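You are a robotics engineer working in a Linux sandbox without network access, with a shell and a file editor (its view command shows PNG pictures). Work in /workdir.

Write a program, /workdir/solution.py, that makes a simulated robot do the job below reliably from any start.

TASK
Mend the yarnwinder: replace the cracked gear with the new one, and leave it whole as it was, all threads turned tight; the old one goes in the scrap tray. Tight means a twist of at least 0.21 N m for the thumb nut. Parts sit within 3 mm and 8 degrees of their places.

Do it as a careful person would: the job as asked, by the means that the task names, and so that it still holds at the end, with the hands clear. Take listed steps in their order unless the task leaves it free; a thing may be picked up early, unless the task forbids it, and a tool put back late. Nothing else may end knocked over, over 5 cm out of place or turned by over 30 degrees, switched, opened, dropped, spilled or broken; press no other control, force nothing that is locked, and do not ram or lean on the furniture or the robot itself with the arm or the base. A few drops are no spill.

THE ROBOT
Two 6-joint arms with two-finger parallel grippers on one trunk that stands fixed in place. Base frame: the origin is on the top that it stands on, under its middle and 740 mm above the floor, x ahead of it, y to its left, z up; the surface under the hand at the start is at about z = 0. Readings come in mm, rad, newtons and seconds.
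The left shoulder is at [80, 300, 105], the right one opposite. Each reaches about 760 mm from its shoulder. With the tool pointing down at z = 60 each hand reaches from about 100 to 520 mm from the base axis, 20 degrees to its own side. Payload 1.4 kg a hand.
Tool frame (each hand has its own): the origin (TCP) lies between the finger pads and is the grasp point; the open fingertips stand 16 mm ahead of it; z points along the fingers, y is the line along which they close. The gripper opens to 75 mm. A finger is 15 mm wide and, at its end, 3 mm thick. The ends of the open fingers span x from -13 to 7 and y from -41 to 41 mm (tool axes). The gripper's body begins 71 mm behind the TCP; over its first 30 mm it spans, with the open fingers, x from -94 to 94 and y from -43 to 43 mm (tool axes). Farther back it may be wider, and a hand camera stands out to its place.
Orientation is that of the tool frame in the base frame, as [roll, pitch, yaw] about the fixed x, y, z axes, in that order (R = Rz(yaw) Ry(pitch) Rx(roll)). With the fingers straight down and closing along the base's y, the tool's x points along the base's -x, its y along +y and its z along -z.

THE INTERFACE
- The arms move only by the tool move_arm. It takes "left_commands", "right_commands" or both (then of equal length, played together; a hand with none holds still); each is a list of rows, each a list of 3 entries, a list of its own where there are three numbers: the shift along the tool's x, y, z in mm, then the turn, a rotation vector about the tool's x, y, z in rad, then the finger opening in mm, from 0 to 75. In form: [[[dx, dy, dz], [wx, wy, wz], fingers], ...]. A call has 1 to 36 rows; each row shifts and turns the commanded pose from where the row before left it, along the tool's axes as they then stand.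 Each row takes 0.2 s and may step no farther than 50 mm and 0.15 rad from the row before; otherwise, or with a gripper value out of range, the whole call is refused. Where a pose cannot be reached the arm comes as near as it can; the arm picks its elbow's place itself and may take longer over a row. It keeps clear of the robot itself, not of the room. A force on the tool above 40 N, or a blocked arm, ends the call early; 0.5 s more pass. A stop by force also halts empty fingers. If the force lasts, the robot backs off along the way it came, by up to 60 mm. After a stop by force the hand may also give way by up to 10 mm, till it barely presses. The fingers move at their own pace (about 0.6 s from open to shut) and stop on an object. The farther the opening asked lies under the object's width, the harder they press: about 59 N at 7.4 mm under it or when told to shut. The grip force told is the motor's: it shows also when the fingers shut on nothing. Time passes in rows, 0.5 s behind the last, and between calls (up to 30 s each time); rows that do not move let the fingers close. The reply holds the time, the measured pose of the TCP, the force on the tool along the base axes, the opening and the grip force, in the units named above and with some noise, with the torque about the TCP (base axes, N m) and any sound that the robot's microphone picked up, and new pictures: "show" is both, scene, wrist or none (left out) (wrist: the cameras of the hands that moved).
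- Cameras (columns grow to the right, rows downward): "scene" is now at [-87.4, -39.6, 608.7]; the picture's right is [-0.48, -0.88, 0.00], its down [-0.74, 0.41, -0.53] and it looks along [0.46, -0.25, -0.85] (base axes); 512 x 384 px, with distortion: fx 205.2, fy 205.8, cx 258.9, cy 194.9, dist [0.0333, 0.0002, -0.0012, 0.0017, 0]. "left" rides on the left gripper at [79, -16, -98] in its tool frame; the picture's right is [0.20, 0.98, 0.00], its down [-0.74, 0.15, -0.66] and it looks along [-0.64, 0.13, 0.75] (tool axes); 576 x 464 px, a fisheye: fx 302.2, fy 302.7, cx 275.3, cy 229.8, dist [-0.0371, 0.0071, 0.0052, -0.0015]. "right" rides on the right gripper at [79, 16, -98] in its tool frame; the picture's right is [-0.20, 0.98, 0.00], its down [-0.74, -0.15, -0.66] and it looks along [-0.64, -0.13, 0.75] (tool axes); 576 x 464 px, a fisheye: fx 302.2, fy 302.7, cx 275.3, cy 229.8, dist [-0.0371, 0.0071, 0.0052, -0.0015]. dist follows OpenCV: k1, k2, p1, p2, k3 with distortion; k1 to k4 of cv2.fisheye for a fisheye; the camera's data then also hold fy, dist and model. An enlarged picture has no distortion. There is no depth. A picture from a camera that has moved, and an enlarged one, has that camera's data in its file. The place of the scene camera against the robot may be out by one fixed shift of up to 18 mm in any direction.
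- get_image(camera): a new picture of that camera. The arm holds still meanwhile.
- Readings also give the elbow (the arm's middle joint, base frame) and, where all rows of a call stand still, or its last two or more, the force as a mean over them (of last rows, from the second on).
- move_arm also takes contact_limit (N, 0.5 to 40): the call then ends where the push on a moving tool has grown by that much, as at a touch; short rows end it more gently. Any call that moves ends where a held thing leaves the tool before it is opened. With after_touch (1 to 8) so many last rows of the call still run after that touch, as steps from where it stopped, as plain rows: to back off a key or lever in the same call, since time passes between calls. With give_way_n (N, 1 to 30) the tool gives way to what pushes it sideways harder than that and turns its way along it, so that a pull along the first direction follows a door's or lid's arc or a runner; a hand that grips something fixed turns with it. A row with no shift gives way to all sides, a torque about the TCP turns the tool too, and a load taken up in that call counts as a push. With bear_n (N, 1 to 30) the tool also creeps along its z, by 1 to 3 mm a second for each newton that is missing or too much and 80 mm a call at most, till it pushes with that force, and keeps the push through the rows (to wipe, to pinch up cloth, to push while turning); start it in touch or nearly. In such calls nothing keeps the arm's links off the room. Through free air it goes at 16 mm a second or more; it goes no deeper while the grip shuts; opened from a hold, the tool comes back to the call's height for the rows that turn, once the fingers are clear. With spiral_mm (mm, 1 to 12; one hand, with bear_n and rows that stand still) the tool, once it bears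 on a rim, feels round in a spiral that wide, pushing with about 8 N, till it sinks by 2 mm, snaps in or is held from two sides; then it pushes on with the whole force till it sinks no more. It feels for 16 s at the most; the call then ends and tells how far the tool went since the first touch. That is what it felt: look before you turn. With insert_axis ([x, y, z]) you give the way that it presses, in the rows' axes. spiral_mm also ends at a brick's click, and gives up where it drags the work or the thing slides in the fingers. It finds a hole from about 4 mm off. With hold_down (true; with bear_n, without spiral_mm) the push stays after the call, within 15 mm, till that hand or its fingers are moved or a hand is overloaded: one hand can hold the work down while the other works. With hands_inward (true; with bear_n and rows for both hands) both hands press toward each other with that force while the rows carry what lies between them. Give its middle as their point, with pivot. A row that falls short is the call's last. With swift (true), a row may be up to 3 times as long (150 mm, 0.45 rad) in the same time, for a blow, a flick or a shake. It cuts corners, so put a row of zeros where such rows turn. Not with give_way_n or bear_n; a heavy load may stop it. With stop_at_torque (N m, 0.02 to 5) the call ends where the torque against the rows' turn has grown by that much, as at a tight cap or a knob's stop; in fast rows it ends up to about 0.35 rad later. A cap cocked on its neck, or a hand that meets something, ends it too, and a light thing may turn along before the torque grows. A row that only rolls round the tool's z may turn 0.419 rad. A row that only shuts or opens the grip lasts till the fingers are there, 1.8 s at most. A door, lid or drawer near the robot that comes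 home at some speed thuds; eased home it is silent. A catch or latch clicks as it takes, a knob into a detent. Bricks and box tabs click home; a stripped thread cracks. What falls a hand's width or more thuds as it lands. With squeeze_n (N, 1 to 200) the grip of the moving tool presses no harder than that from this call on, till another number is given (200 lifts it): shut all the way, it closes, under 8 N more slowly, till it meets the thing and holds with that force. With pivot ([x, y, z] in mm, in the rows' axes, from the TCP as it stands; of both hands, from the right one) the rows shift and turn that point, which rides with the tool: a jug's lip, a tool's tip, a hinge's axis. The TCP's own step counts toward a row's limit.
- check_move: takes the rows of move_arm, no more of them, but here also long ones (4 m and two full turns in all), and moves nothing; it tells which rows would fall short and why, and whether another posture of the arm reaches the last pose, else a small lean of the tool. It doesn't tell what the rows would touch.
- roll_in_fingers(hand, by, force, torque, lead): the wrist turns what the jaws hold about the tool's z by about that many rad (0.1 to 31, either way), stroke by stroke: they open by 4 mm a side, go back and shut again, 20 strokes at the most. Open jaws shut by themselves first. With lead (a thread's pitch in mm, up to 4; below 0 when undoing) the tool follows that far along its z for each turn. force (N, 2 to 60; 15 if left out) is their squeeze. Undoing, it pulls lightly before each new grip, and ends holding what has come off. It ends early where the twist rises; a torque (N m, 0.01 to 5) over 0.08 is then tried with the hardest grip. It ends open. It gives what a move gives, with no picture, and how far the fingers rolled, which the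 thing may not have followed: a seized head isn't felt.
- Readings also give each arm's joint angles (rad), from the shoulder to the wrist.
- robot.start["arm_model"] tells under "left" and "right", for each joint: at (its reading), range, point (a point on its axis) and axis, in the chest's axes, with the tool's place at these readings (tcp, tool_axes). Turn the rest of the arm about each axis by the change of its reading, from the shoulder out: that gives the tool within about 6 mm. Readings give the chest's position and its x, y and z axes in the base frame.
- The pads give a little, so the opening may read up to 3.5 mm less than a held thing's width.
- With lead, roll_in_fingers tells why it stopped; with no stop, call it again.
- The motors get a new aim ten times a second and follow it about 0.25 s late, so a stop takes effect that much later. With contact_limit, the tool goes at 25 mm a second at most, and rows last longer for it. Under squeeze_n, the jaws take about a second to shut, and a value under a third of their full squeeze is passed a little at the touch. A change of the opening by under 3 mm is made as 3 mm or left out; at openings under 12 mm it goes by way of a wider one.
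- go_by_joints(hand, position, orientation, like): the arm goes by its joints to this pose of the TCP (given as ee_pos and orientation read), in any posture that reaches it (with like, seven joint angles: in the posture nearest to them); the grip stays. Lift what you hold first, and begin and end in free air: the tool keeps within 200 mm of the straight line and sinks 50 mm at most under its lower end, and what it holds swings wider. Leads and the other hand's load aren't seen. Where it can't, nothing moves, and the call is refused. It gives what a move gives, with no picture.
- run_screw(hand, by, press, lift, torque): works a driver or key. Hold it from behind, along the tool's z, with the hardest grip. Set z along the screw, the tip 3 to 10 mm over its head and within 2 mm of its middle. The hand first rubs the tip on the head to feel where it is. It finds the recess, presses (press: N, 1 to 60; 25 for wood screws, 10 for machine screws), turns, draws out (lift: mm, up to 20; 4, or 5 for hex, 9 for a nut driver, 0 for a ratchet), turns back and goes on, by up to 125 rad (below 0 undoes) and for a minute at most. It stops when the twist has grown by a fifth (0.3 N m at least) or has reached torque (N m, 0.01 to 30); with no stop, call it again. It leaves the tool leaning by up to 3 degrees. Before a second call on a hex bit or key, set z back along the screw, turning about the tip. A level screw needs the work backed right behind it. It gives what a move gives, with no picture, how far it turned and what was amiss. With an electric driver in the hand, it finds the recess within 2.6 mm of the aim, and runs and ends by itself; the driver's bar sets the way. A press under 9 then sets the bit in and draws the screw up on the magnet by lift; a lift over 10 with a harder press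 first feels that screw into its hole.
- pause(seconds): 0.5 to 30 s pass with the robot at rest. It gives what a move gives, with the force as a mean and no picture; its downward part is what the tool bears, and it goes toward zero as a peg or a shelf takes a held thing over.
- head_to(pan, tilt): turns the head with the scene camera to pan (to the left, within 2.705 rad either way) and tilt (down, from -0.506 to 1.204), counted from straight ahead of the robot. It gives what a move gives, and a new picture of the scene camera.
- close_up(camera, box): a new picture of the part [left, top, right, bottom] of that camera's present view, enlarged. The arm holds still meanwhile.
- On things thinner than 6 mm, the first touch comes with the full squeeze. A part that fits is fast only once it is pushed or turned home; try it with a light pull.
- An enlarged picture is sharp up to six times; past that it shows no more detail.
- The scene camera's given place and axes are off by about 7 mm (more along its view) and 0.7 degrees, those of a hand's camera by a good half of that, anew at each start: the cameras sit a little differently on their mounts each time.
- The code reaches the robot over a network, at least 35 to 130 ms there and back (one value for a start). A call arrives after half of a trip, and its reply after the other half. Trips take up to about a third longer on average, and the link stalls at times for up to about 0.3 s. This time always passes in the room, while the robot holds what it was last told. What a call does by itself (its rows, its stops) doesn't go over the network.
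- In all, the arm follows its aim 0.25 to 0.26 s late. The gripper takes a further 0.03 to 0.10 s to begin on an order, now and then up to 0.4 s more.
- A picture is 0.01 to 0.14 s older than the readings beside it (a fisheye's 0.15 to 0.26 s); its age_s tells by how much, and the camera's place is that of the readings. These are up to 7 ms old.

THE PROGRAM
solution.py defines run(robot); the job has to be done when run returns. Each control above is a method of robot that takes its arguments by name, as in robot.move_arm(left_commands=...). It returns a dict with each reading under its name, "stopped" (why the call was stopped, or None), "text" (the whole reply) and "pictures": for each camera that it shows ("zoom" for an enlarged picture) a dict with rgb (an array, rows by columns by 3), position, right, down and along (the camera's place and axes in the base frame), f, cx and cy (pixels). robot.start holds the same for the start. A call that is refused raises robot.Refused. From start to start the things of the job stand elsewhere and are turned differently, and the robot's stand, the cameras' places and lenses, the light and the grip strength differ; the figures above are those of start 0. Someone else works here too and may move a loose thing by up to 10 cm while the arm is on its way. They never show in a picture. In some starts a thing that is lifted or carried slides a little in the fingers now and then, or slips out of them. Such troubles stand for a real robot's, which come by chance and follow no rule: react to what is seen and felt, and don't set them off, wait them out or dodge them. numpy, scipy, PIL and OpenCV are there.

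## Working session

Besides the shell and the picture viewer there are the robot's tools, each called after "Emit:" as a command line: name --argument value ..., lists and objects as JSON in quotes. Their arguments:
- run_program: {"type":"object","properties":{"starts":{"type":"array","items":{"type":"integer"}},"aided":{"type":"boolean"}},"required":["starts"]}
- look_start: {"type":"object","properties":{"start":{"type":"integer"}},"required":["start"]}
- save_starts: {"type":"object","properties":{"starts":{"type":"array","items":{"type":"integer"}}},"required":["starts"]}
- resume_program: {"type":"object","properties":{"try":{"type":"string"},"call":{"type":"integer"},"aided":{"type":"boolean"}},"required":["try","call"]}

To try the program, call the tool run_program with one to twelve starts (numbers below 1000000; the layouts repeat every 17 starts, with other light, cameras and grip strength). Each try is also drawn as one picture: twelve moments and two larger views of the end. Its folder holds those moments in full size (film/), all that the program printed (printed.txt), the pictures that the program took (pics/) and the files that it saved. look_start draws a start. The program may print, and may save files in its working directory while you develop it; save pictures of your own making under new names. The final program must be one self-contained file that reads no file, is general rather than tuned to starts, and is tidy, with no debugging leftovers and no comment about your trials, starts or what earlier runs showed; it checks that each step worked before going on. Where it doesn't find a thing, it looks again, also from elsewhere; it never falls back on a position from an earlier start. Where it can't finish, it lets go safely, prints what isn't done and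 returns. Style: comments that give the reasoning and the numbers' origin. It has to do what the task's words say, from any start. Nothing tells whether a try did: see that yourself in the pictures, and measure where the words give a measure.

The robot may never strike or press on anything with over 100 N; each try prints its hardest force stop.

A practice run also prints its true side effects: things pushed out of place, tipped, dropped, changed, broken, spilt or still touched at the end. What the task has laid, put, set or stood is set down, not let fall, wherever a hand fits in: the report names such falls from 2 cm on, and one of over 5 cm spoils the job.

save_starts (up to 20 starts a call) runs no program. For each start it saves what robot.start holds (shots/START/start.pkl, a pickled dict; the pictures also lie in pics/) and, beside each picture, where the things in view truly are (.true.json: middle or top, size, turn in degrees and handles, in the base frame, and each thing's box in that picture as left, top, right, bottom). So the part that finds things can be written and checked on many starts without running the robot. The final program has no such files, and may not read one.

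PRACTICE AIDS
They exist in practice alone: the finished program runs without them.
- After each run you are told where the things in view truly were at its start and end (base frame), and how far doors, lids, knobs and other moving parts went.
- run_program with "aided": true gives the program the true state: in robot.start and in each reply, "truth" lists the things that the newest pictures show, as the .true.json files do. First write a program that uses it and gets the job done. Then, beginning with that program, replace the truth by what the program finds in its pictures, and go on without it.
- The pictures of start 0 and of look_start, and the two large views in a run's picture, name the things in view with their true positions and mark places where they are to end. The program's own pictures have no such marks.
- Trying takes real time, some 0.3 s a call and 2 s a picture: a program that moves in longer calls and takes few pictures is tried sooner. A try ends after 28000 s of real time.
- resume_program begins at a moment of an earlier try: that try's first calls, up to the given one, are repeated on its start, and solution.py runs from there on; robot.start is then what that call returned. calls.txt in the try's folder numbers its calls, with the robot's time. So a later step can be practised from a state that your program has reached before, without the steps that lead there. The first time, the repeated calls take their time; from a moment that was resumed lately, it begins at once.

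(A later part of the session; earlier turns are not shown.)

```bash
cd /workdir && cat src/f_find.py src/f_plan.py
```

```text
# ---------------------------------------------------------------- finding things whose place is not known

# The part of the table that the arms can work on.
TABLE = np.array([(x, y, 0) for x in range(-30, 700, 7) for y in range(-700, 701, 7)], float)
# The leaflet's print in squares of 15 mm: "#" is inked, "." is bare.
PRINT = [
    ".############ ..............",
    ".              .............",
    ". ..... .... # ....## ....# ",
    "..# ........................",
    ".#####   .#......#.. ####...",
    ".. ########  .. ## . #####. ",
    "..... . #####..############ ",
    ". ....  .. ##  . # ##     # ",
    ". .... #.... # ....## ....# ",
    ". ##.... .................. ",
    ". #### .###  ... #.....  ...",
    ".##### .#####..###... ## ...",
    "... ## ... ## .#####  #### .",
    "  .... ......    ######     ",
    "......#..## .#..............",
    "....#....##### ...#########.",
    ". ### ..########..#########.",
    ". ####.... ##### .#########.",
    "... ## ..... ###..         .",
    "............................",]


def standing(points, yaws=(0.0,)):
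    """Upright poses at all these points, in all these directions."""
    poses = np.repeat([upright(yaw=yaw) for yaw in yaws], len(points), 0)
    poses[:, :3, 3] = np.tile(points, (len(yaws), 1))
    return poses


def thinned(points, spacing):
    return points[((points - TABLE[0]) % spacing == 0).all(1)]


def peaks(poses, score, count, apart=25.0):
    """The best few poses that are not all alike."""
    chosen = []
    for k in np.argsort(-score)[:400]:
        if len(chosen) < count and all(Arm.length(poses[k], poses[j]) > apart for j in chosen):
            chosen.append(k)
    return chosen


def from_above(group, x, y):
    """The topmost points of a group of (shape, pose) over these places, and their materials."""
    rays = unit(np.c_[x.ravel(), y.ravel(), np.full(x.size, -1e5)])
    depth, material, _ = cast([(shape, raised(T, -1e5)) for shape, T in group], rays)
    return np.c_[x.ravel(), y.ravel(), np.maximum(0, 1e5 + rays[:, 2] * depth)], material


def lowered(poses, points, group):
    """Lowers poses till one of the points that go with them meets the table or a group of (shape, pose)."""
    P = points @ poses[:, :3, :3].transpose(0, 2, 1) + poses[:, None, :3, 3]
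    low, high = P.min((0, 1))[:2], P.max((0, 1))[:2]
    x, y = np.mgrid[low[0]:high[0] + 4:4, low[1]:high[1] + 4:4]
    ground = from_above(group, x, y)[0][:, 2].reshape(x.shape)
    i, j = np.moveaxis(((P[..., :2] - low) / 4).round().astype(int), -1, 0)
    poses[:, 2, 3] += (ground[i, j] - P[..., 2]).max(1)
    return poses


def top_view(group):
    """Points on a group of (shape, pose) as seen from above, their materials, and a ring round it on the table."""
    corners = np.vstack([carry(T, shape.corners) for shape, T in group])
    low, high = corners.min(0), corners.max(0)
    step = np.sqrt(np.prod((high - low)[:2] + 24) / 220)
    x, y = np.meshgrid(*(np.arange(a - 12, b + 12 + step, step) for a, b in zip(low[:2], high[:2])))
    points, material = from_above(group, x, y)
    hit = material > 0
    beside = np.linalg.norm(points[:, None, :2] - points[hit, :2], axis=2).min(1)
    return points[hit], material[hit], points[(beside > 6) & (beside < 8 + 1.5 * step)]


class Eye:
    """What a camera shows now. camera is its true pose; known lists (shape, pose) of what may hide things."""

    def __init__(self, robot, name, picture, camera, known):
        self.robot, self.name, self.picture, self.camera = robot, name, picture, camera
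        self.known, self.maps = self.in_view(known), {}
        pixels = np.moveaxis(np.mgrid[2:picture.size[0]:4, 2:picture.size[1]:4], 0, -1)
        rays = picture.rays(pixels.reshape(-1, 2))
        self.depth = cast(self.known, rays)[0].reshape(pixels.shape[:2])
        # Colours are taken against the bare table's.
        down = rays @ camera[:3, :3].T
        ground = camera[:3, 3] - down * camera[2, 3] / np.minimum(down[:, 2:], -1e-3)
        bare = ((ground > TABLE.min(0) - UP) & (ground < TABLE.max(0) + UP)).all(1) & np.isinf(self.depth).ravel()
        self.tone = np.log(picture.rgb + DARK) @ HUE_AXES.T
        tones = self.tone[pixels[..., 1], pixels[..., 0]].reshape(-1, 3)[bare & picture.shows(rays) | ~bare.any()]
        self.tone -= np.median(tones[tones[:, 2] >= np.percentile(tones[:, 2], 30)], axis=0)

    def in_view(self, group):
        return [(shape, inv(self.camera) @ T) for shape, T in group]

    def likeness(self, material):
        """For each pixel, from 0 to 1. The cameras show colours 0.65 to 1.15 times as deep as COLOURS."""
        if material not in self.maps:
            *hue, brightness = TONES[material] - TONES[0]
            depth = np.clip(self.tone[..., :2] @ hue / max(np.dot(hue, hue), 1e-6), 0.65, 1.15)
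            off = np.linalg.norm(self.tone[..., :2] - depth[..., None] * hue, axis=2)
            # Grain blurs the hue of dark things, and shading that of deep colours.
            off /= 0.022 * np.exp(-brightness / 0.6) + 0.09 * np.hypot(*hue)
            self.maps[material] = np.exp(-0.5 * off ** 2 - 0.5 * ((self.tone[..., 2] - brightness) / 0.16) ** 2)
        return self.maps[material]

    def sample(self, image, poses, points):
        """For each pose: an image's values at points that go with the pose; hidden ones count nothing."""
        values = []
        for T in np.array_split(inv(self.camera) @ poses, 1 + len(poses) // 4000):
            P = points @ T[:, :3, :3].transpose(0, 2, 1) + T[:, None, :3, 3]
            px = np.clip(self.picture.project(P), -1, 1e4).round().astype(int)
            u, v = np.moveaxis(np.clip(px, 0, self.picture.size - 1), -1, 0)
            seen = (px[..., 0] == u) & (px[..., 1] == v) & (P[..., 2] > 0)
            values.append(image[v, u] * (seen & (self.depth[u // 4, v // 4] > np.linalg.norm(P, axis=2) - 15)))
        return np.concatenate(values)

    def colour_match(self, group, poses):
        """For each pose of the group: how far its colours show there, and not round it."""
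        points, material, ring = top_view(group)
        kinds, counts = np.unique(material, return_counts=True)
        maps = [self.likeness(kind) for kind in kinds]
        inside = [self.sample(image, poses, points[material == kind]).mean(1) for kind, image in zip(kinds, maps)]
        # The thing hides its ring at table height on the far side, and at its own height on the near side.
        outside = np.minimum(*(self.sample(maps[counts.argmax()], poses, ring + z * UP) for z in (0, np.median(points[:, 2]))))
        return np.sqrt(counts) @ inside / np.sqrt(counts).sum() - 0.6 * outside.mean(1)

    def shows_in_place(self, thing):
        """Whether some of the thing's place is in view, and shows its colours."""
        group, poses = [(thing.shape, np.eye(4))], thing.pose[None]
        share = self.sample(np.ones(self.tone.shape[:2]), poses, top_view(group)[0]).mean()
        return share > 0.15 and self.colour_match(group, poses)[0] > 0.3 * share

    def fit(self, group, T, doubt, hiding=()):
        """Fits the group near pose T. Gives the share of its outline that was found, and its pose."""
        group, hiding = ([(shape, T @ U) for shape, U in things] for things in (group, hiding))
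        corners = np.vstack([carry(U, shape.corners) for shape, U in self.in_view(group)])
        pictures = [self.picture, snap(self.robot, self.name, self.picture.box_round(corners, 15, 45, 180))]
        fit = Fit(pictures, self.in_view(group), self.known + self.in_view(hiding), inv(self.camera) @ T, doubt)
        fit.search().refine()
        # The thing has to lie in the picture, with more than half of its outline in plain view.
        bare = Fit(pictures[:1], fit.group, [], fit.about, doubt)
        shown, whole = (sum(line.weight.sum() for line, _ in f.outlines(self.picture, 200)) for f in (fit, bare))
        plain = fit.length > 15 and shown > 0.55 * whole and self.picture.shows(corners).mean() > 0.85
        return fit.quality * plain, T @ pose(fit.step[:3], fit.step[3:])

    def find_winder(self, group, hiding):
        """The green cone tells where it stands; the plate and the crank tell which way."""
        cone = next(T for shape, T in group if shape is CONE)
        poses = standing(TABLE + cone[2, 3] * UP)
        places = poses[peaks(poses, self.colour_match([(CONE, np.eye(4))], poses), 3, 60)]
        poses = standing(places[:, :3, 3], np.arange(0, 360, 4) * DEG) @ inv(cone)
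        for T in poses[peaks(poses, self.colour_match(group, poses), 3, 60)]:
            quality, T = self.fit(group, T, spread(14, (1, 1, 4)), hiding)
            if quality > 0.65:
                return T

    def find_leaflet(self):
        """The sheet is as pale as the table, so it is told by its print, which is darkest in blue light."""
        blue = cv2.GaussianBlur(np.log(self.picture.rgb[..., 2] + DARK), (0, 0), 0.7)
        ink = cv2.GaussianBlur(np.minimum(1, 2 * cv2.morphologyEx(blue, cv2.MORPH_BLACKHAT, np.ones((15, 15)))), (0, 0), 1.2)
        marks = np.array([list(row) for row in PRINT])
        dark, bare = (carry(LEAN, [(0, 202.5 - 15 * j, 292.5 - 15 * i) for i, j in np.argwhere(marks == m)]) for m in "#.")

        def best(poses, thinning, count):
            score = self.sample(ink, poses, dark[::thinning]).mean(1) - self.sample(ink, poses, bare[::2 * thinning - 1]).mean(1)
            return [(score[k], poses[k]) for k in peaks(poses, score, count)]

        coarse = standing(thinned(TABLE[TABLE[:, 0] > 150], 14), np.arange(-60, 61, 6) * DEG)
        fine = standing([(x, y, 0) for x in range(-18, 19, 3) for y in range(-18, 19, 3)], np.arange(-8, 9) * DEG)
        score, T = max((best(T @ fine, 1, 1)[0] for _, T in best(coarse, 3, 4)), key=lambda pair: pair[0])
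        return T @ LEAN if score > 0.33 else None

    def find(self, shape, guesses, hiding, flat):
        """The pose of a thing, or None. Each guess is a way to lie and the upright poses to try it in.
        What is not known to lie flat on the table may be some 8 degrees from the nearest guess."""
        # A hand's camera is less sure of where the table lies than the head's.
        doubt = spread((8, 8, 1), (0.7, 0.7, 6)) if self.name == "scene" else spread((8, 8, 4), (1.5, 1.5, 6))
        found = []
        for rest, poses in guesses:
            score = self.colour_match([(shape, rest)], poses)
            found += [(score[k], poses[k], rest) for k in peaks(poses, score, 2 if flat else 1, 40) if score[k] > 0.25]
        least, best = 0.66, None
        for score, T, rest in sorted(found, key=lambda f: -f[0])[:3 if flat else 6]:
            if least < (0.85 if flat else 0.97):
                quality, T = self.fit([(shape, rest)], T, doubt if flat else spread((6, 6, 3), 6),
                                      [(other, inv(T) @ U) for other, U in hiding])
                # Of two ways to lie that fit alike, the more upright is the likelier.
                quality -= 0.012 * tilt_of(rest)
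                if quality > least and tilt_of(T) < (6 if flat else 20) * DEG:
                    least, best = quality, (level(T) if flat else T) @ rest
        return best


# ---------------------------------------------------------------- keeping clear

AMPLE = 30.0  # more room than this makes no difference
YAWS = np.arange(-180, 180, 10) * DEG


class Trouble(Exception):
    """A step went wrong; the text says how."""


class Blocked(Trouble):
    """No way was found, and nothing has moved."""


class Thing:
    def __init__(self, name, shape, T):
        self.name, self.shape, self.pose = name, shape, T
        self.lost, self.doubt = False, None  # doubt: the covariance that the last look left


def clearance(poses, points, things):
    """For each tool pose: the least distance from points that ride with the tool to the things."""
    P = points @ poses[:, :3, :3].transpose(0, 2, 1) + poses[:, None, :3, 3]
    room = np.full(len(poses), AMPLE)
    x, y, z = np.moveaxis(P, -1, 0)
    for thing in things:
        corners = carry(thing.pose, thing.shape.corners)
        low, high = corners.min(0) - AMPLE, corners.max(0) + AMPLE
        near = np.nonzero((z < high[2]) & (x > low[0]) & (x < high[0]) & (y > low[1]) & (y < high[1]))
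        np.minimum.at(room, near[0], thing.shape.distance(carry(inv(thing.pose), P[near])))
    return room


def lowest(poses, points):
    return (poses[:, 2, :3] @ points.T).min(1) + poses[:, 2, 3]


def route(arm, goal, things, points, count):
    """Corner poses of a clear way to the goal: the shortest of a lazily checked road map, with a fine for
    tight places. A held part only turns about the vertical on the way. None if `count` poses give no way."""
    start, steady, rng = arm.tool, bool(arm.held), np.random.default_rng(count)
    ends = np.array([start, goal])
    errors = [gap(start, arm.read), gap(goal, arm.reading_for(goal))]

    def judge(poses):
        """Room to the things and the table, and the joints' room (rad)."""
        apart = np.linalg.norm(poses[:, None, :3, 3] - ends[:, :3, 3], axis=2) + 1e-6
        joints = arm.chain.solve(nudged_all(poses, -(apart[:, ::-1] / apart.sum(1, keepdims=True)) @ errors))[1]
        return np.minimum(clearance(poses, points, things), lowest(poses, points)), joints

    climb = goal[2, 3] - start[2, 3]
    nodes = [raised(T, max(0, up) + height) for T, up in zip(ends, (climb, -climb)) for height in (1, 10, 25, 50, 90)]
    nodes += [raised(T, 20) for T in ends] + [T @ inv(arm.hold) for T in (arm.held.trail if steady else ())]
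    foot = arm.chain.point[0]
    polar = np.array([(arm.bearing(p), np.hypot(*(p - foot)[:2])) for p in ends[:, :3, 3]])
    turn = np.diff(wrap(hand_yaw(ends) - polar[:, 0]) + polar[:, 0])[0]
    for k in range(count):
        # The other poses are strewn ever wider: about the arc that the arm would swing along, and about ways
        # that do the shifts and the turn one after another.
        T, width = ends[k % 2], k / count
        if k % 4 < 2:
            bearing, reach = polar[0] + (rng.random() ** 2 * (1 - 2 * (k % 2)) % 1) * (polar[1] - polar[0])
            p = carry(upright(*foot, bearing), (reach, 0, 0)) + rng.normal(0, 15 + 90 * width, 3)
            swing = wrap(arm.bearing(p) - arm.bearing(T[:3, 3])) + rng.normal(0, 0.5 * width)
        else:
            shares = np.clip(rng.uniform(-0.7, 1.7, 4), 0, 1)
            p = start[:3, 3] + shares[:3] * (goal - start)[:3, 3] + rng.normal(0, 40 + 90 * width, 3) * (rng.random(3) < 0.5)
            swing = (shares[3] - k % 2) * turn
        p[2] = rng.uniform(ends[:, 2, 3].max() if k % 8 > 3 else ends[:, 2, 3].min(), max(230 - 70 * steady, ends[:, 2, 3].max() + 20))
        lean = pose(turn=(0, 0 if steady else -rng.uniform(0, 30) * DEG, 0))
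        nodes.append(upright(*p, swing) @ pose(-T[:3, 3]) @ T @ lean)
    room, joints = judge(np.array(nodes))
    nodes = np.concatenate([ends, np.array(nodes)[(room > 10) & (joints > 0.05)]])
    room, joints = judge(ends)
    least_room, least_joints = min(6, room.min() - 1.5), min(0.02, joints.min() - 0.01)

    flat = np.c_[nodes[:, :3, 3], 70 * nodes[:, :3, :3].reshape(-1, 9)]
    length = np.linalg.norm(flat[:, None] - flat, axis=2)
    cost, checked = 1.4 * length + 60, np.zeros(length.shape, bool)
    for left in range(count + 30, -1, -1):
        # In the last round, only ways that are known to be clear are left.
        total, before = dijkstra(np.where(checked | (left > 0), cost, np.inf), indices=1, return_predecessors=True)
        if np.isinf(total[0]):
            return None
        path = [0]
        while path[-1] != 1:
            path.append(before[path[-1]])
        fresh = [(a, b) for a, b in zip(path, path[1:]) if not checked[a, b]]
        if not fresh:
            return list(nodes[path[1:]])
        for a, b in fresh:
            shares = np.linspace(0, 1, int(length[a, b] / 8) + 2)
            room, joints = judge(nudged_all(nodes[a], np.outer(shares, gap(nodes[b], nodes[a]))))
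            fine = 12 * (np.maximum(0, 1 - room / 22) ** 2).mean()
            clear = room.min() > least_room and joints.min() > least_joints
            cost[a, b] = cost[b, a] = length[a, b] * (1 + fine) + 60 if clear else np.inf
            checked[a, b] = checked[b, a] = True
```

```bash
cd /workdir && cat src/g_bench.py
```

```text
# ---------------------------------------------------------------- what stands where

FULL_TURN = 2 * np.pi
LEANS = np.array([0, 10, 20, 30, 40]) * DEG
TOOTH = {NUT: FULL_TURN / 16, OLD_GEAR: FULL_TURN / 24, NEW_GEAR: FULL_TURN / 24, DOUBLE: FULL_TURN / 20}
HEAD_TURNS = [(-0.5, 1.0), (0.1, 1.0), (0.7, 1.0), (-1.1, 1.0), (0.0, 0.6)]


class Lost(Trouble):
    """A thing is not in the fingers, or not where it was."""

    def __init__(self, thing, text):
        super().__init__("the %s %s" % (thing.name, text))
        thing.lost = True


class Part(Thing):
    """A part of the winder. The fingertips take it `low` above its foot, across `width`. It meets the winder
    when its foot is down at `entry`. A part that is not round belongs on its seat one way only."""

    def __init__(self, name, shape, seat, width, low, entry, squeeze=22):
        super().__init__(name, shape, seat)
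        self.seat, self.width, self.low, self.entry = seat, width, low, entry
        self.squeeze, self.seated, self.scrapped, self.spot = squeeze, True, False, None
        self.trail = []  # poses that it has been carried through, which help to find the way back
        self.round = shape not in (BAR, CRANK)
        self.wide = width + (11 if shape is NUT else 16)  # the opening for taking it

    def grasp(self, yaw, lean=0.0):
        """The tool's pose in the part's frame. A leaning fingertip's corner hangs lower; coming from the side or
        from below, the fingertips have to reach past the part's middle."""
        height = self.low + 5.8 * abs(np.sin(lean)) + 9 * max(0, -np.cos(lean))
        return hand_pose((0, 0, height), yaw, lean) @ pose((2.5 * (self.shape is NUT), 0, 4 * (abs(np.sin(lean)) > 0.7)))

    def grasps(self, leans=LEANS):
        yaws = np.array([90, -90]) * DEG if self.shape is BAR else YAWS
        grasps = np.array([self.grasp(yaw, lean) for lean in leans for yaw in yaws])
        points = hand_skin(self.wide)
        return grasps[clearance(grasps, points[points[:, 2] < 5], [Thing("", self.shape, np.eye(4))]) > 3]

    def tumbles(self):
        """Ways to lie after a fall, every way up; about the vertical they may be turned any way."""
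        if self.shape is BAR:
            turns = [(0, 0), (6, 0), (-6, 0), (15, 0), (-15, 0), (0, 20), (0, -20), (0, 45), (0, -45), (0, 90)]
        elif self.round:
            # Only the two small parts can come to lie on their heads.
            turns = [(tilt, 0) for tilt in (0, 14, 28, 42) + ((90, 180) if self.shape in (CAP, NUT) else (110,))]
        else:
            turns = [(0, 0), (20, 0), (-20, 0), (0, 20), (0, -20), (0, 45), (0, -45), (0, -140)]
            turns += [(side * tilt, 0) for side in (1, -1) for tilt in (45, 80, 100)]
        return [pose(turn=np.array([*turn, 0]) * DEG) for turn in turns]

    def alike(self, T):
        """The poses that are as good as T."""
        return np.array([T @ upright(yaw=a * DEG) for a in range(0, 360, 30 if self.round else 360)])

    def over_seat(self, T):
        return np.linalg.norm((T - self.seat)[:2, 3]) < 12 and tilt_of(T) < 20 * DEG

    def rise(self, T):
        """How far the part has to rise from T to be clear."""
        return max(5, self.entry + 9 - T[2, 3]) if self.over_seat(T) else np.clip(100 - T[2, 3], 15, 40)


class Bench:
    """Keeps track of all things. Its frame is the base frame, shifted so that the winder stands where the head's
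    camera first shows it; every camera is then set right by the winder."""

    def __init__(self, robot):
        self.robot = robot
        self.arms = [Arm(robot, side) for side in ("right", "left")]
        self.fixed = [Thing("stand", STAND, np.eye(4))]
        self.parts, self.tray, self.leaflet = {}, None, None
        self.head_read, self.head_error = np.eye(4), np.eye(4)

    def lay_out(self, W):
        """Sets up the whole winder at W. The parts are listed in the order in which they come off."""
        self.base = Thing("winder", BASE, W)
        self.pinion = Thing("cone pinion", PINION, W @ upright(0, PINION_Y, 20))
        self.fixed[1:] = [self.base, self.pinion]
        for name, shape, y, z, *handling in (
                ("yarn cone", CONE, PINION_Y, 70, 37, 25, 84),
                ("axle cap", CAP, GEAR_Y, 85, 22, 2.5, 94, 45),
                ("crank", CRANK, GEAR_Y, 70, 30, 2, 94),
                ("left nut", NUT, STUD_Y, 66.8, 29.5, 5, 86),
                ("right nut", NUT, -STUD_Y, 66.8, 29.5, 5, 86),
                ("bridge bar", BAR, 0, 56, 42, 2, 94, 30),
                ("double gear", DOUBLE, 0, 20, 19.6, 24, 72),
                ("cracked gear", OLD_GEAR, GEAR_Y, 20, 24, 28, 94)):
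            self.parts[name] = Part(name, shape, W @ upright(0, y, z), *handling)

    def things(self, *but):
        """All that stands about."""
        but += tuple(arm.held for arm in self.arms)
        return [t for t in self.fixed + [self.tray] + list(self.parts.values()) if t and t not in but]

    def other(self, arm):
        return self.arms[arm is self.arms[0]]

    def loose(self):
        """What stands free on the table."""
        return [t for t in self.things(*self.fixed) if t.pose[2, 3] < 2 and not t.lost]

    def seated(self, *shapes):
        return [p for p in self.parts.values() if p.seated and p.shape in shapes]

    # ------------------------------------------------------------ looking at things whose place is known

    def calibrate(self, arm):
        """Finds where the camera sits on the hand, from the fingers."""
        if not arm.calibrated:
            pictures, hand = [arm.picture(), arm.picture([150, 110, 400, 330])], arm.hand_shapes()
            fit = Fit(pictures, hand[:2], hand[2:], inv(arm.mount), spread(3.5, 0.2)).search().refine()
            if fit.quality > 0.6:
                arm.mount, arm.calibrated = arm.mount @ inv(fit.motion()), True
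        return arm.calibrated

    def view(self, arm, things):
        """Things as (shape, pose in the frame of the hand's camera)."""
        if arm.held:
            arm.held.pose = arm.tool @ arm.hold
        camera = inv(arm.tool @ arm.mount)
        return [(t.shape, camera @ t.pose) for t in things]

    def cover(self, arm, but):
        """All that may hide something from the hand's camera."""
        things = [t for t in self.things() + [arm.held] if t and t not in but and t.shape is not STAND and not t.lost]
        return self.view(arm, things) + arm.hand_shapes()

    def pictures(self, arm, thing=None):
        """A picture from the hand, and an enlarged one of the thing."""
        pictures = [arm.picture()]
        if thing:
            (shape, T), = self.view(arm, [thing])
            pictures.append(arm.picture(pictures[0].box_round(carry(T, shape.corners), 25, 70, 140)))
        return pictures

    def sight(self, arm, pictures):
        """Learns from the winder, if it shows, where the hand truly is."""
        tool, doubt = arm.tool, arm.drift.doubt(arm.q, arm.travel)
        if arm.held and arm.held.shape is BAR and arm.held.over_seat(tool @ arm.hold):
            return False  # the bar hides all but one edge, which would mislead
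        group = [self.base] + (self.seated(BAR) if arm.drift.seen else self.seated(BAR, NUT, CONE, CAP))
        camera = inv(tool @ arm.mount)
        fit = Fit(pictures, self.view(arm, group), self.cover(arm, group), camera @ pose(tool[:3, 3]), 2 * doubt + spread(0.7, 0.2))
        fit.search().refine()
        if fit.quality < 0.6 or fit.length < 50 or fit.surprise() > 5:
            return False
        # The drift is told what the edges alone say; few edges leave some directions wide open.
        noise = np.linalg.inv(fit.information + np.linalg.inv(spread(300, 60)))
        error = gap(inv(fit.motion() @ camera) @ inv(arm.mount), arm.read)
        arm.drift.add(arm.q, arm.travel, error - (noise @ fit.pull - fit.step), noise)
        return True

    def locate(self, arm, pictures, thing, doubt):
        """Fits a thing's pose to the pictures; doubt is about its foot, in its own axes or, held, in the tool's."""
        group = self.view(arm, [thing])
        about = arm.tool @ pose((0, 0, 10)) if arm.held is thing else thing.pose
        if thing.shape in TOOTH:
            axis = about[:3, :3].T @ thing.pose[:3, 2]
            lever = np.r_[np.cross(axis, about[:3, :3].T @ (about - thing.pose)[:3, 3]), axis]
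            doubt = doubt + np.outer(lever, lever) * (TOOTH[thing.shape] / 3) ** 2
        fit = Fit(pictures, group, self.cover(arm, [thing]), inv(arm.tool @ arm.mount) @ about, doubt).search().refine()
        found = fit.quality > 0.6 and fit.length > 12
        if found:
            thing.pose = about @ pose(fit.step[:3], fit.step[3:]) @ inv(about) @ thing.pose
            thing.doubt = np.linalg.inv(fit.information + np.linalg.inv(doubt))
            if arm.held is thing:
                arm.hold = inv(arm.tool) @ thing.pose
        return found

    def look(self, arm, thing=None, doubt=None, close=False):
        """Whether the hand's camera shows the thing, or with none given the winder."""
        pictures = self.pictures(arm, thing if close else None)
        sighted = self.sight(arm, pictures)
        return self.locate(arm, pictures, thing, doubt) if thing else sighted

    def check_hold(self, arm):
        part = arm.held
        if part and ("left the tool" in arm.reply["text"] or not 0.6 * part.width < arm.width < part.width + 5):
            part.pose, arm.held = arm.tool @ arm.hold, None
            raise Lost(part, "slipped out of the fingers")

    def look_at_held(self, arm, close=True):
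        """Whether the part shows in the fingers. It can only have slid along them or tipped between them."""
        self.check_hold(arm)
        pictures, hold = self.pictures(arm, arm.held if close else None), arm.hold
        self.sight(arm, pictures)
        if self.locate(arm, pictures, arm.held, spread((1, 0.7, 1), (1, 2, 1.5))):
            return True
        for tip in (0, 30, -30, 60, -60, 90, -90):
            arm.hold = pose((0, 0, 10), (0, tip * DEG, 0)) @ pose((0, 0, -10)) @ hold
            if self.locate(arm, pictures, arm.held, spread((4, 1, 5), (2, 14, 4))):
                return True
        arm.hold = hold
        return False

    def need_held(self, arm):
        if not self.look_at_held(arm):
            raise Trouble("the %s does not show in the fingers as it should" % arm.held.name)

    # ------------------------------------------------------------ searching with the cameras where they are

    def steadfast(self):
        """What cannot have been moved, as (shape, pose)."""
        return [(t.shape, t.pose) for t in self.things(*self.loose()) if t.shape is not STAND and not t.lost]

    def head_eye(self):
        picture = snap(self.robot, "scene")
        if Arm.length(picture.read, self.head_read) > 2:
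            # The head has turned, and its error with it.
            group = [self.base] + self.seated(BAR, CONE)
            eye = Eye(self.robot, "scene", picture, picture.read @ self.head_error, [])
            quality, W = eye.fit(relative(group, self.base.pose), self.base.pose, spread(10, 0.8),
                                 relative(self.things(*group), self.base.pose))
            if quality > 0.6:
                self.head_error = inv(picture.read) @ self.base.pose @ inv(W) @ eye.camera
            self.head_read = picture.read
        hiding = self.steadfast() + [arm.limbs() for arm in self.arms] + [(STAND, np.eye(4))]
        hiding += [(arm.held.shape, arm.tool @ arm.hold) for arm in self.arms if arm.held]
        return Eye(self.robot, "scene", picture, picture.read @ self.head_error, hiding)

    def hand_eye(self, arm):
        picture = arm.picture()
        self.sight(arm, [picture])
        camera = arm.tool @ arm.mount
        hiding = [(shape, camera @ T) for shape, T in arm.hand_shapes() + self.view(arm, [arm.held] if arm.held else [])]
        hiding += self.steadfast() + [self.other(arm).limbs(), (STAND, np.eye(4))]
        return Eye(self.robot, arm.side, picture, camera, hiding)

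    def spot_thing(self, eye, thing, reach=np.inf, flat=True):
        """Looks for a thing within reach of where it was: flat on the free table, or else lying anyhow on anything."""
        points = TABLE[np.linalg.norm((TABLE - thing.pose[:3, 3])[:, :2], axis=1) < reach]
        points = thinned(points, 14 if thing.shape in (TRAY, BAR) else 7)
        if flat:
            points = points[clearance(standing(points), np.array([2 * UP]), self.things(thing)) > 6]
            # The tray is nearly square and the bar's ends are alike, so each is tried both ways.
            turns, yaws = {TRAY: ((0, 90), range(-45, 45, 15)), BAR: ((0, 180), range(-90, 90, 6)),
                           CRANK: ((0,), range(0, 360, 15))}.get(thing.shape, ((0,), (0,)))
            guesses = [(upright(yaw=turn * DEG), standing(points, np.array(yaws) * DEG)) for turn in turns]
        else:
            # A fall leaves the bar pointing about as it did.
            yaws = yaw_of(thing.pose) + np.array(range(-30, 31, 6) if thing.shape is BAR else range(0, 360, 30)) * DEG
            below = [(t.shape, t.pose) for t in self.things(thing) if t.shape not in (STAND, LEAFLET) and not t.lost]
            guesses = [(rest, lowered(standing(points, yaws), carry(rest, thing.shape.skin), below)) for rest in thing.tumbles()]
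        T = eye.find(thing.shape, guesses, [(t.shape, t.pose) for t in self.loose() if t is not thing], flat)
        if T is not None:
            thing.pose = T
        return T is not None

    def review(self, eye):
        """Whether a loose thing has been moved; that may be by up to 100 mm. What is hidden is taken to have stayed."""
        moved = False
        for thing in self.loose():
            before = thing.pose
            if not eye.shows_in_place(thing) and self.spot_thing(eye, thing, 125):
                if np.linalg.norm((thing.pose - before)[:2, 3]) > 15:
                    moved = True
                else:
                    thing.pose = before
        return moved

    def find_winder(self):
        self.lay_out(np.eye(4))
        group = [self.base] + self.seated(BAR, NUT, CONE, CAP, CRANK)
        for turn in [None] + HEAD_TURNS:
            if turn:
                self.robot.head_to(pan=turn[0], tilt=turn[1])
            picture = snap(self.robot, "scene")
            eye = Eye(self.robot, "scene", picture, picture.read, [])
            W = eye.find_winder(relative(group, np.eye(4)), relative(self.things(*group), np.eye(4)))
            if W is not None:
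                self.lay_out(level(W))
                self.head_read, self.head_error = picture.read, inv(picture.read) @ level(W) @ inv(W) @ picture.read
                return
        self.parts.clear()
        raise Trouble("the yarnwinder is nowhere to be seen")

    def find_leaflet(self):
        if not self.leaflet and (T := self.head_eye().find_leaflet()) is not None:
            self.leaflet = Thing("leaflet", LEAFLET, T)
            self.fixed.append(self.leaflet)
        return bool(self.leaflet)


def relative(things, T):
    """Things as (shape, pose in the frame T); the robot's stand is left out, as the head's camera sits on it."""
    return [(t.shape, inv(T) @ t.pose) for t in things if t.shape is not STAND]
```

```bash
cd /workdir && cat src/h_move.py
```

```text
# ---------------------------------------------------------------- carrying parts

class Mover(Bench):
    """Plans grasps and places, and carries parts from one place to another."""

    def rate(self, arm, part, tools, rise, things):
        """How good each tool pose is for taking or leaving the part and rising from there; below 0 is no use."""
        rating = np.full(len(tools), -1.0)
        swing = np.abs(wrap(hand_yaw(tools) - arm.bearing(tools[0, :3, 3])))
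        i = np.flatnonzero(swing < 115 * DEG)
        if len(i):
            error = arm.drift.error(arm.chain.solve(tools[swing.argmin()])[0][0], np.inf)
            joints = arm.chain.solve(nudged_all(np.r_[tools[i], raised(tools[i], rise)], -error))[1].reshape(2, -1).min(0)
            i, joints = i[joints > 0.04], joints[joints > 0.04]
        if len(i):
            points = hand_skin(part.wide)
            # The fingertips are placed more exactly than the rest of the hand, and may come nearer.
            room = np.minimum.reduce([clearance(tools[i], points[points[:, 2] < 0], things) - 2,
                                      clearance(tools[i], points[points[:, 2] >= 0], things) + 5, lowest(tools[i], BODY) - 5])
            lean = np.arccos(np.clip(-tools[i, 2, 2], -1, 1))
            value = 15 + np.minimum(room, 16) + 60 * np.minimum(joints, 0.2) - 3 * swing[i] - 8 * np.abs(lean - 10 * DEG)
            rating[i] = np.where((room > 3) & (lowest(tools[i], points) > -2), value, -1)
        return rating

    def best_place(self, arm, part, grasp, places, things):
        """The rating of the best of some poses to leave the part in, and that pose."""
        rating = self.rate(arm, part, places @ grasp, part.rise(places[0]), things)
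        return rating.max(), places[rating.argmax()]

    def best_grasp(self, arm, part, start, places, things):
        """The rating of the best grasp for bringing the part from start into one of some poses, and that grasp."""
        grasps = part.grasps()
        first = self.rate(arm, part, start @ grasps, part.rise(start), things)
        best, tried = (-1.0, None), []
        for k in np.argsort(-first):
            if first[k] <= max(0, best[0] + 0.5):
                break
            # Where the part may end turned any way, only the lean tells the grasps apart.
            if len(places) == 1 or round(grasps[k][2, 2], 3) not in tried:
                value = min(first[k], self.best_place(arm, part, grasps[k], places, things)[0])
                tried.append(round(grasps[k][2, 2], 3))
                best = max(best, (value, grasps[k]), key=lambda pair: pair[0])
        return best

    def best_arm(self, part, start, places):
        """The arm and the grasp for such a move, or None; the arm that is at work already is preferred."""
        plans = [(*self.best_grasp(arm, part, start, places, self.things(part)), arm) for arm in self.arms]
        plans = [(value - 2 * arm.parked, arm, grasp) for value, grasp, arm in plans if value > 0]
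        return max(plans, key=lambda plan: plan[0])[1:] if plans else None

    def spots(self, arm, part, things):
        """Free places on the table that the arm may reach, the handiest first, with their cost."""
        grid = np.array([(x, y, 0) for x in range(80, 440, 12) for y in range(-600, 601, 12)], float)
        reach = np.linalg.norm((grid - arm.chain.point[0])[:, :2], axis=1)
        turns = np.zeros(1) if part.round else np.arange(-90, 91, 22.5) * DEG
        places = standing(grid[(reach > 160) & (reach < 480)], turns + yaw_of(part.seat))
        room = clearance(places, part.shape.footprint, things)
        # Behind the winder, things are hard to see and to reach.
        behind = np.maximum(0, carry(inv(self.base.pose), places[:, :3, 3])[:, 0])
        cost = (np.linalg.norm((places - part.seat)[:, :2, 3], axis=1) + 2 * behind - 4 * room
                + 40 * np.repeat(np.abs(turns), len(places) // len(turns))) / 40
        chosen = []
        for k in np.argsort(cost):
            if room[k] > 18 and all(Arm.length(places[k], T) > 28 for T in chosen):
                chosen.append(places[k])
                yield cost[k], part.alike(places[k])

    def taken(self, part, *but):
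        """All that stands about, and the parts that have a place kept for them as if they stood there."""
        return self.things(part, *but) + [Thing(p.name, p.shape, p.spot) for p in self.parts.values()
                                          if p is not part and p.spot is not None and p.seated]

    def plan_aside(self, part, onward=None, gone=()):
        """The arm, the grasp and the place on the table for a part; from there a hand can take it onward."""
        best, things = (-np.inf,), self.taken(part, *gone)
        for arm in self.arms:
            most = self.best_grasp(arm, part, part.pose, part.pose[None], things)[0]
            for count, (cost, places) in enumerate(self.spots(arm, part, things) if most > 0 else ()):
                cost += 2 * arm.parked
                if most - cost < best[0] + 4 or count > 60:
                    break
                value, grasp = self.best_grasp(arm, part, part.pose, places, things)
                if value > 0 and value - cost > best[0] and (onward is None or self.best_arm(part, places[0], onward)):
                    best = value - cost, arm, grasp, places
        if len(best) == 1:
            raise Trouble("no hand can take the %s to a free place" % part.name)
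        return best[1:]

    # ------------------------------------------------------------ moving through the air

    def travel(self, arm, goal, parking=False):
        """The arms only keep clear of each other by stopping, so the other one is parked first."""
        if not self.other(arm).parked and not parking:
            self.park(self.other(arm))
        points = hand_skin(arm.held.width if arm.held else arm.opening)
        if arm.held:
            points = np.vstack([points, carry(arm.hold, arm.held.shape.skin)])
        for count in (90, 400, 900):
            if way := route(arm, goal, self.things(), points, count):
                arm.parked = parking
                if arm.held:
                    arm.held.trail += [T @ arm.hold for T in way[:-1]]
                return self.steer(arm, way)
        raise Blocked("there is no clear way for the %s hand" % arm.side)

    def steer(self, arm, poses, pace=30.0, **options):
        arrived = arm.go(poses, pace, **options)
        self.check_hold(arm)
        if not arrived:
            arm.parked = False
            raise Trouble("the %s arm did not get there: %s" % (arm.side, arm.reply["stopped"] or "out of reach"))

    def park(self, arm):
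        out = 50 * DEG * np.sign(arm.chain.point[0][1])
        point = arm.chain.point[0] * (1, 1, 0) + (220 * np.cos(out), 220 * np.sin(out), 140)
        self.travel(arm, hand_pose(point, out, 10 * DEG), parking=True)

    def watch(self, arm, point, side=0.0):
        """Brings the hand's camera where it sees a point clear of the fingers, from so far round to one side."""
        choices = [(d, turn, lean) for d in (230, 280, 340, 420) for turn in np.arange(-60, 61, 20) * DEG for lean in LEANS]
        # The fingers fill the picture from its middle down; the point is put 14 degrees above that.
        tools = np.array([hand_pose((0, 0, 0), arm.bearing(point) + side + turn, lean) for _, turn, lean in choices])
        for T, (distance, _, _) in zip(tools, choices):
            T[:3, 3] += point - carry(T @ arm.mount, distance * unit(np.array([0, -0.25, 1])))
        points = hand_skin(75)
        good = ((arm.chain.solve([arm.reading_for(T) for T in tools])[1] > 0.1) & (lowest(tools, points) > 105)
                & (clearance(tools, points, self.things()) >= AMPLE))
        if good.any():
            cost = [abs(distance - 280) / 60 + abs(turn) + lean for distance, turn, lean in choices]
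            arm.opening = arm.opening if arm.held else 75
            self.travel(arm, tools[np.where(good, cost, np.inf).argmin()])
        return good.any()

    def watcher(self, point, side=0.0):
        """Has the nearer hand watch the point, else the other; gives that arm, or None."""
        arms = sorted(self.arms, key=lambda arm: np.linalg.norm(point - arm.chain.point[0]) + 60 * arm.parked)
        return next((arm for arm in arms if self.watch(arm, point, side)), None)

    def inspect(self, thing, doubt, side=0.0):
        """Whether a hand's camera, brought there for the purpose, shows the thing."""
        arm = self.watcher(carry(thing.pose, thing.shape.corners).mean(0), side)
        return bool(arm) and self.look(arm, thing, doubt, close=True)

    def eyes(self, near):
        """Ever more laborious looks over the table, beginning near a point."""
        yield self.head_eye()
        for arm in sorted(self.arms, key=lambda arm: np.linalg.norm(near - arm.tool[:3, 3])):
            yield self.hand_eye(arm)
        for arm in self.arms:
            if not arm.parked and not arm.held:
                self.park(arm)
                yield self.head_eye()
                yield self.hand_eye(arm)
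        for pan, tilt in HEAD_TURNS + HEAD_TURNS[:1]:
            self.robot.head_to(pan=pan, tilt=tilt)
            yield self.head_eye()
        points = [np.array([x, y, 0.0]) for x in (180, 420) for y in range(-550, 551, 220)]
        for point in sorted(points, key=lambda point: np.linalg.norm(point - near)):
            if arm := self.watcher(point):
                yield self.hand_eye(arm)

    def hunt(self, thing):
        if not any(self.spot_thing(eye, thing) for eye in self.eyes(thing.pose[:3, 3])):
            raise Trouble("the %s is nowhere to be seen" % thing.name)
        thing.lost = False

    def check_table(self, arm):
        """Before the hand goes down to the table: someone may have moved a thing while it was on its way."""
        if self.review(self.head_eye()) or self.review(self.hand_eye(arm)):
            raise Trouble("something has been moved")

    # ------------------------------------------------------------ taking and leaving

    def reach_for(self, arm, part, grasp):
        """Brings the open fingers round the part, going by what the hand's camera shows."""
        arm.opening = 75
        before = part.pose
        self.travel(arm, raised(before @ grasp, max(part.rise(before), part.shape.height - part.low + 8)))
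        turn = 0 if part.round else 3
        doubt = (spread(0.5, (0.3, 0.3, turn)) if part.seated else
                 spread((5, 5, 2), (0.7, 0.7, turn)) if part in self.loose() else spread(3, (3, 3, turn)))
        if not self.look(arm, part, doubt) and not part.seated:
            raise Lost(part, "is not where it was")

        def goal():
            # Finding a gear's teeth elsewhere is no reason to turn the hand.
            return part.pose @ upright(yaw=part.round * yaw_of(inv(part.pose) @ before)) @ grasp

        arm.opening = part.wide
        self.steer(arm, [raised(goal(), 14)], 15)
        if not self.look(arm, part, doubt / 4, close=True) and not part.seated:
            raise Lost(part, "is not where it was")
        self.steer(arm, [goal()], 8)
        arm.settle(goal(), 1.0, 3)

    def close_on(self, arm, part):
        arm.grip(0, squeeze_n=part.squeeze)
        arm.held, arm.hold = part, inv(arm.tool) @ part.pose
        # The fingers centre it.
        arm.hold[1, 3] -= carry(arm.hold, (0, 0, part.low))[1]
        self.check_hold(arm)

    def lift(self, arm):
        part = arm.held
        part.seated = False
        arm.shift([0, 0, part.rise(arm.tool @ arm.hold) + 2], 6)
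        self.look_at_held(arm)

    def pick(self, arm, part, grasp):
        self.reach_for(arm, part, grasp)
        self.close_on(arm, part)
        self.lift(arm)

    def fetch(self, part, places):
        """Gives the arm that then holds the part and can bring it into one of these poses. Where no arm reaches
        both ends, the part changes hands by way of the table."""
        plan = self.best_arm(part, part.pose, places)
        if not plan:
            arm, grasp, halfway = self.plan_aside(part, onward=places)
            self.pick(arm, part, grasp)
            self.set_down(arm, halfway)
            plan = self.best_arm(part, part.pose, places)
        if not plan:
            raise Trouble("no hand can bring the %s to its place" % part.name)
        self.pick(plan[0], part, plan[1])
        return plan[0]

    def bring(self, arm, places, height):
        """Carries the held part to a height over the best of some poses, and gives that pose."""
        value, place = self.best_place(arm, arm.held, inv(arm.hold), places, self.things())
        if value < 0:
            raise Trouble("the %s cannot be brought to its place as it is held" % arm.held.name)
        self.travel(arm, raised(place @ inv(arm.hold), height))
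        return place

    def put_down(self, arm, place, floor=0.0):
        """Lowers the held part till it touches, and sees that it stands."""
        part = arm.held
        height = 7 if self.look_at_held(arm, close=False) else 35
        self.steer(arm, [raised(place @ inv(arm.hold), height)], 10)
        arm.shift([0, 0, -height - 11], 2, rest=0, contact_limit=5)
        self.check_hold(arm)
        self.let_go(arm)
        part.pose = level(part.pose, floor)
        if not self.look(arm, part, spread((2, 2, 1.5), (0.5, 0.5, 0 if part.round else 3))):
            raise Lost(part, "did not stay where it was set")
        part.pose = level(part.pose, floor)

    def set_down(self, arm, places):
        place = self.bring(arm, places, 40)
        self.check_table(arm)
        self.put_down(arm, place)

    def free_places(self, arm):
        """Sets of poses to leave the held part in, the best first. If it lies so askew in the fingers that the hand
        cannot stand it up, it is left as nearly upright as may be, to tip onto its foot."""
        part, grasp = arm.held, inv(arm.hold)
        spots = [spot for _, spot in zip(range(40), self.spots(arm, part, self.taken(part)))]
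        # The turn that would bring the fingers to point straight down.
        upending = np.cross(grasp[:3, 2], -UP)
        for tilt in np.arange(0, np.arccos(-grasp[2, 2]) + 1e-6, 12 * DEG):
            rest = pose(turn=tilt * unit(upending))
            rest = raised(rest, -carry(rest, part.shape.corners)[:, 2].min())
            rated = [(self.best_place(arm, part, grasp, places @ rest, self.taken(part))[0], cost, places @ rest)
                     for cost, places in spots]
            yield from (places for value, cost, places in sorted(rated, key=lambda r: r[1] - r[0]) if value > 0)

    def set_aside(self, arm):
        """Sets the held part on the best free place that there is a way to."""
        part = arm.held
        for _, places in zip(range(4), self.free_places(arm)):
            try:
                return self.set_down(arm, places)
            except Blocked:
                pass
        raise Trouble("there is no place to set the %s down" % part.name)

    def pick_up_fallen(self, part):
        """Takes a part that lies askew as nearly from its top as a hand can, and stands it on the table."""
        grasps, plans = part.grasps(np.arange(-180, 180, 10) * DEG), []
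        grasps = grasps[(part.pose @ grasps)[:, 2, 2] < -np.cos(42 * DEG)]
        for arm in self.arms if len(grasps) else ():
            rating = self.rate(arm, part, part.pose @ grasps, part.rise(part.pose), self.things(part))
            value = np.where(rating > 0, np.minimum(rating, 25) - 25 * np.maximum(np.arccos(-grasps[:, 2, 2]), 20 * DEG), -np.inf)
            plans.append((value.max() + rating[value.argmax()] / 100, arm, grasps[value.argmax()]))
        value, arm, grasp = max(plans, key=lambda plan: plan[0], default=(-np.inf, None, None))
        if np.isinf(value):
            raise Trouble("no hand can take the %s where it has fallen" % part.name)
        self.pick(arm, part, grasp)
        self.set_aside(arm)

    def let_go(self, arm):
        part, arm.held = arm.held, None
        part.pose = arm.tool @ arm.hold
        arm.grip(part.wide)
        self.rise(arm, min(40, part.shape.height - part.low + 15))
        arm.opening = 75

    @staticmethod
    def rise(arm, height):
        """Raises the hand by a height, or as far as its wrist lets it."""
        steps = np.arange(5, height + 5, 5)
        joints = arm.chain.solve([raised(arm.read, step) for step in np.r_[0, steps]])[1]
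        steps = steps[joints[1:] > min(0.01, joints[0])]
        if len(steps):
            arm.go([raised(arm.tool, steps[-1])], 10)
```

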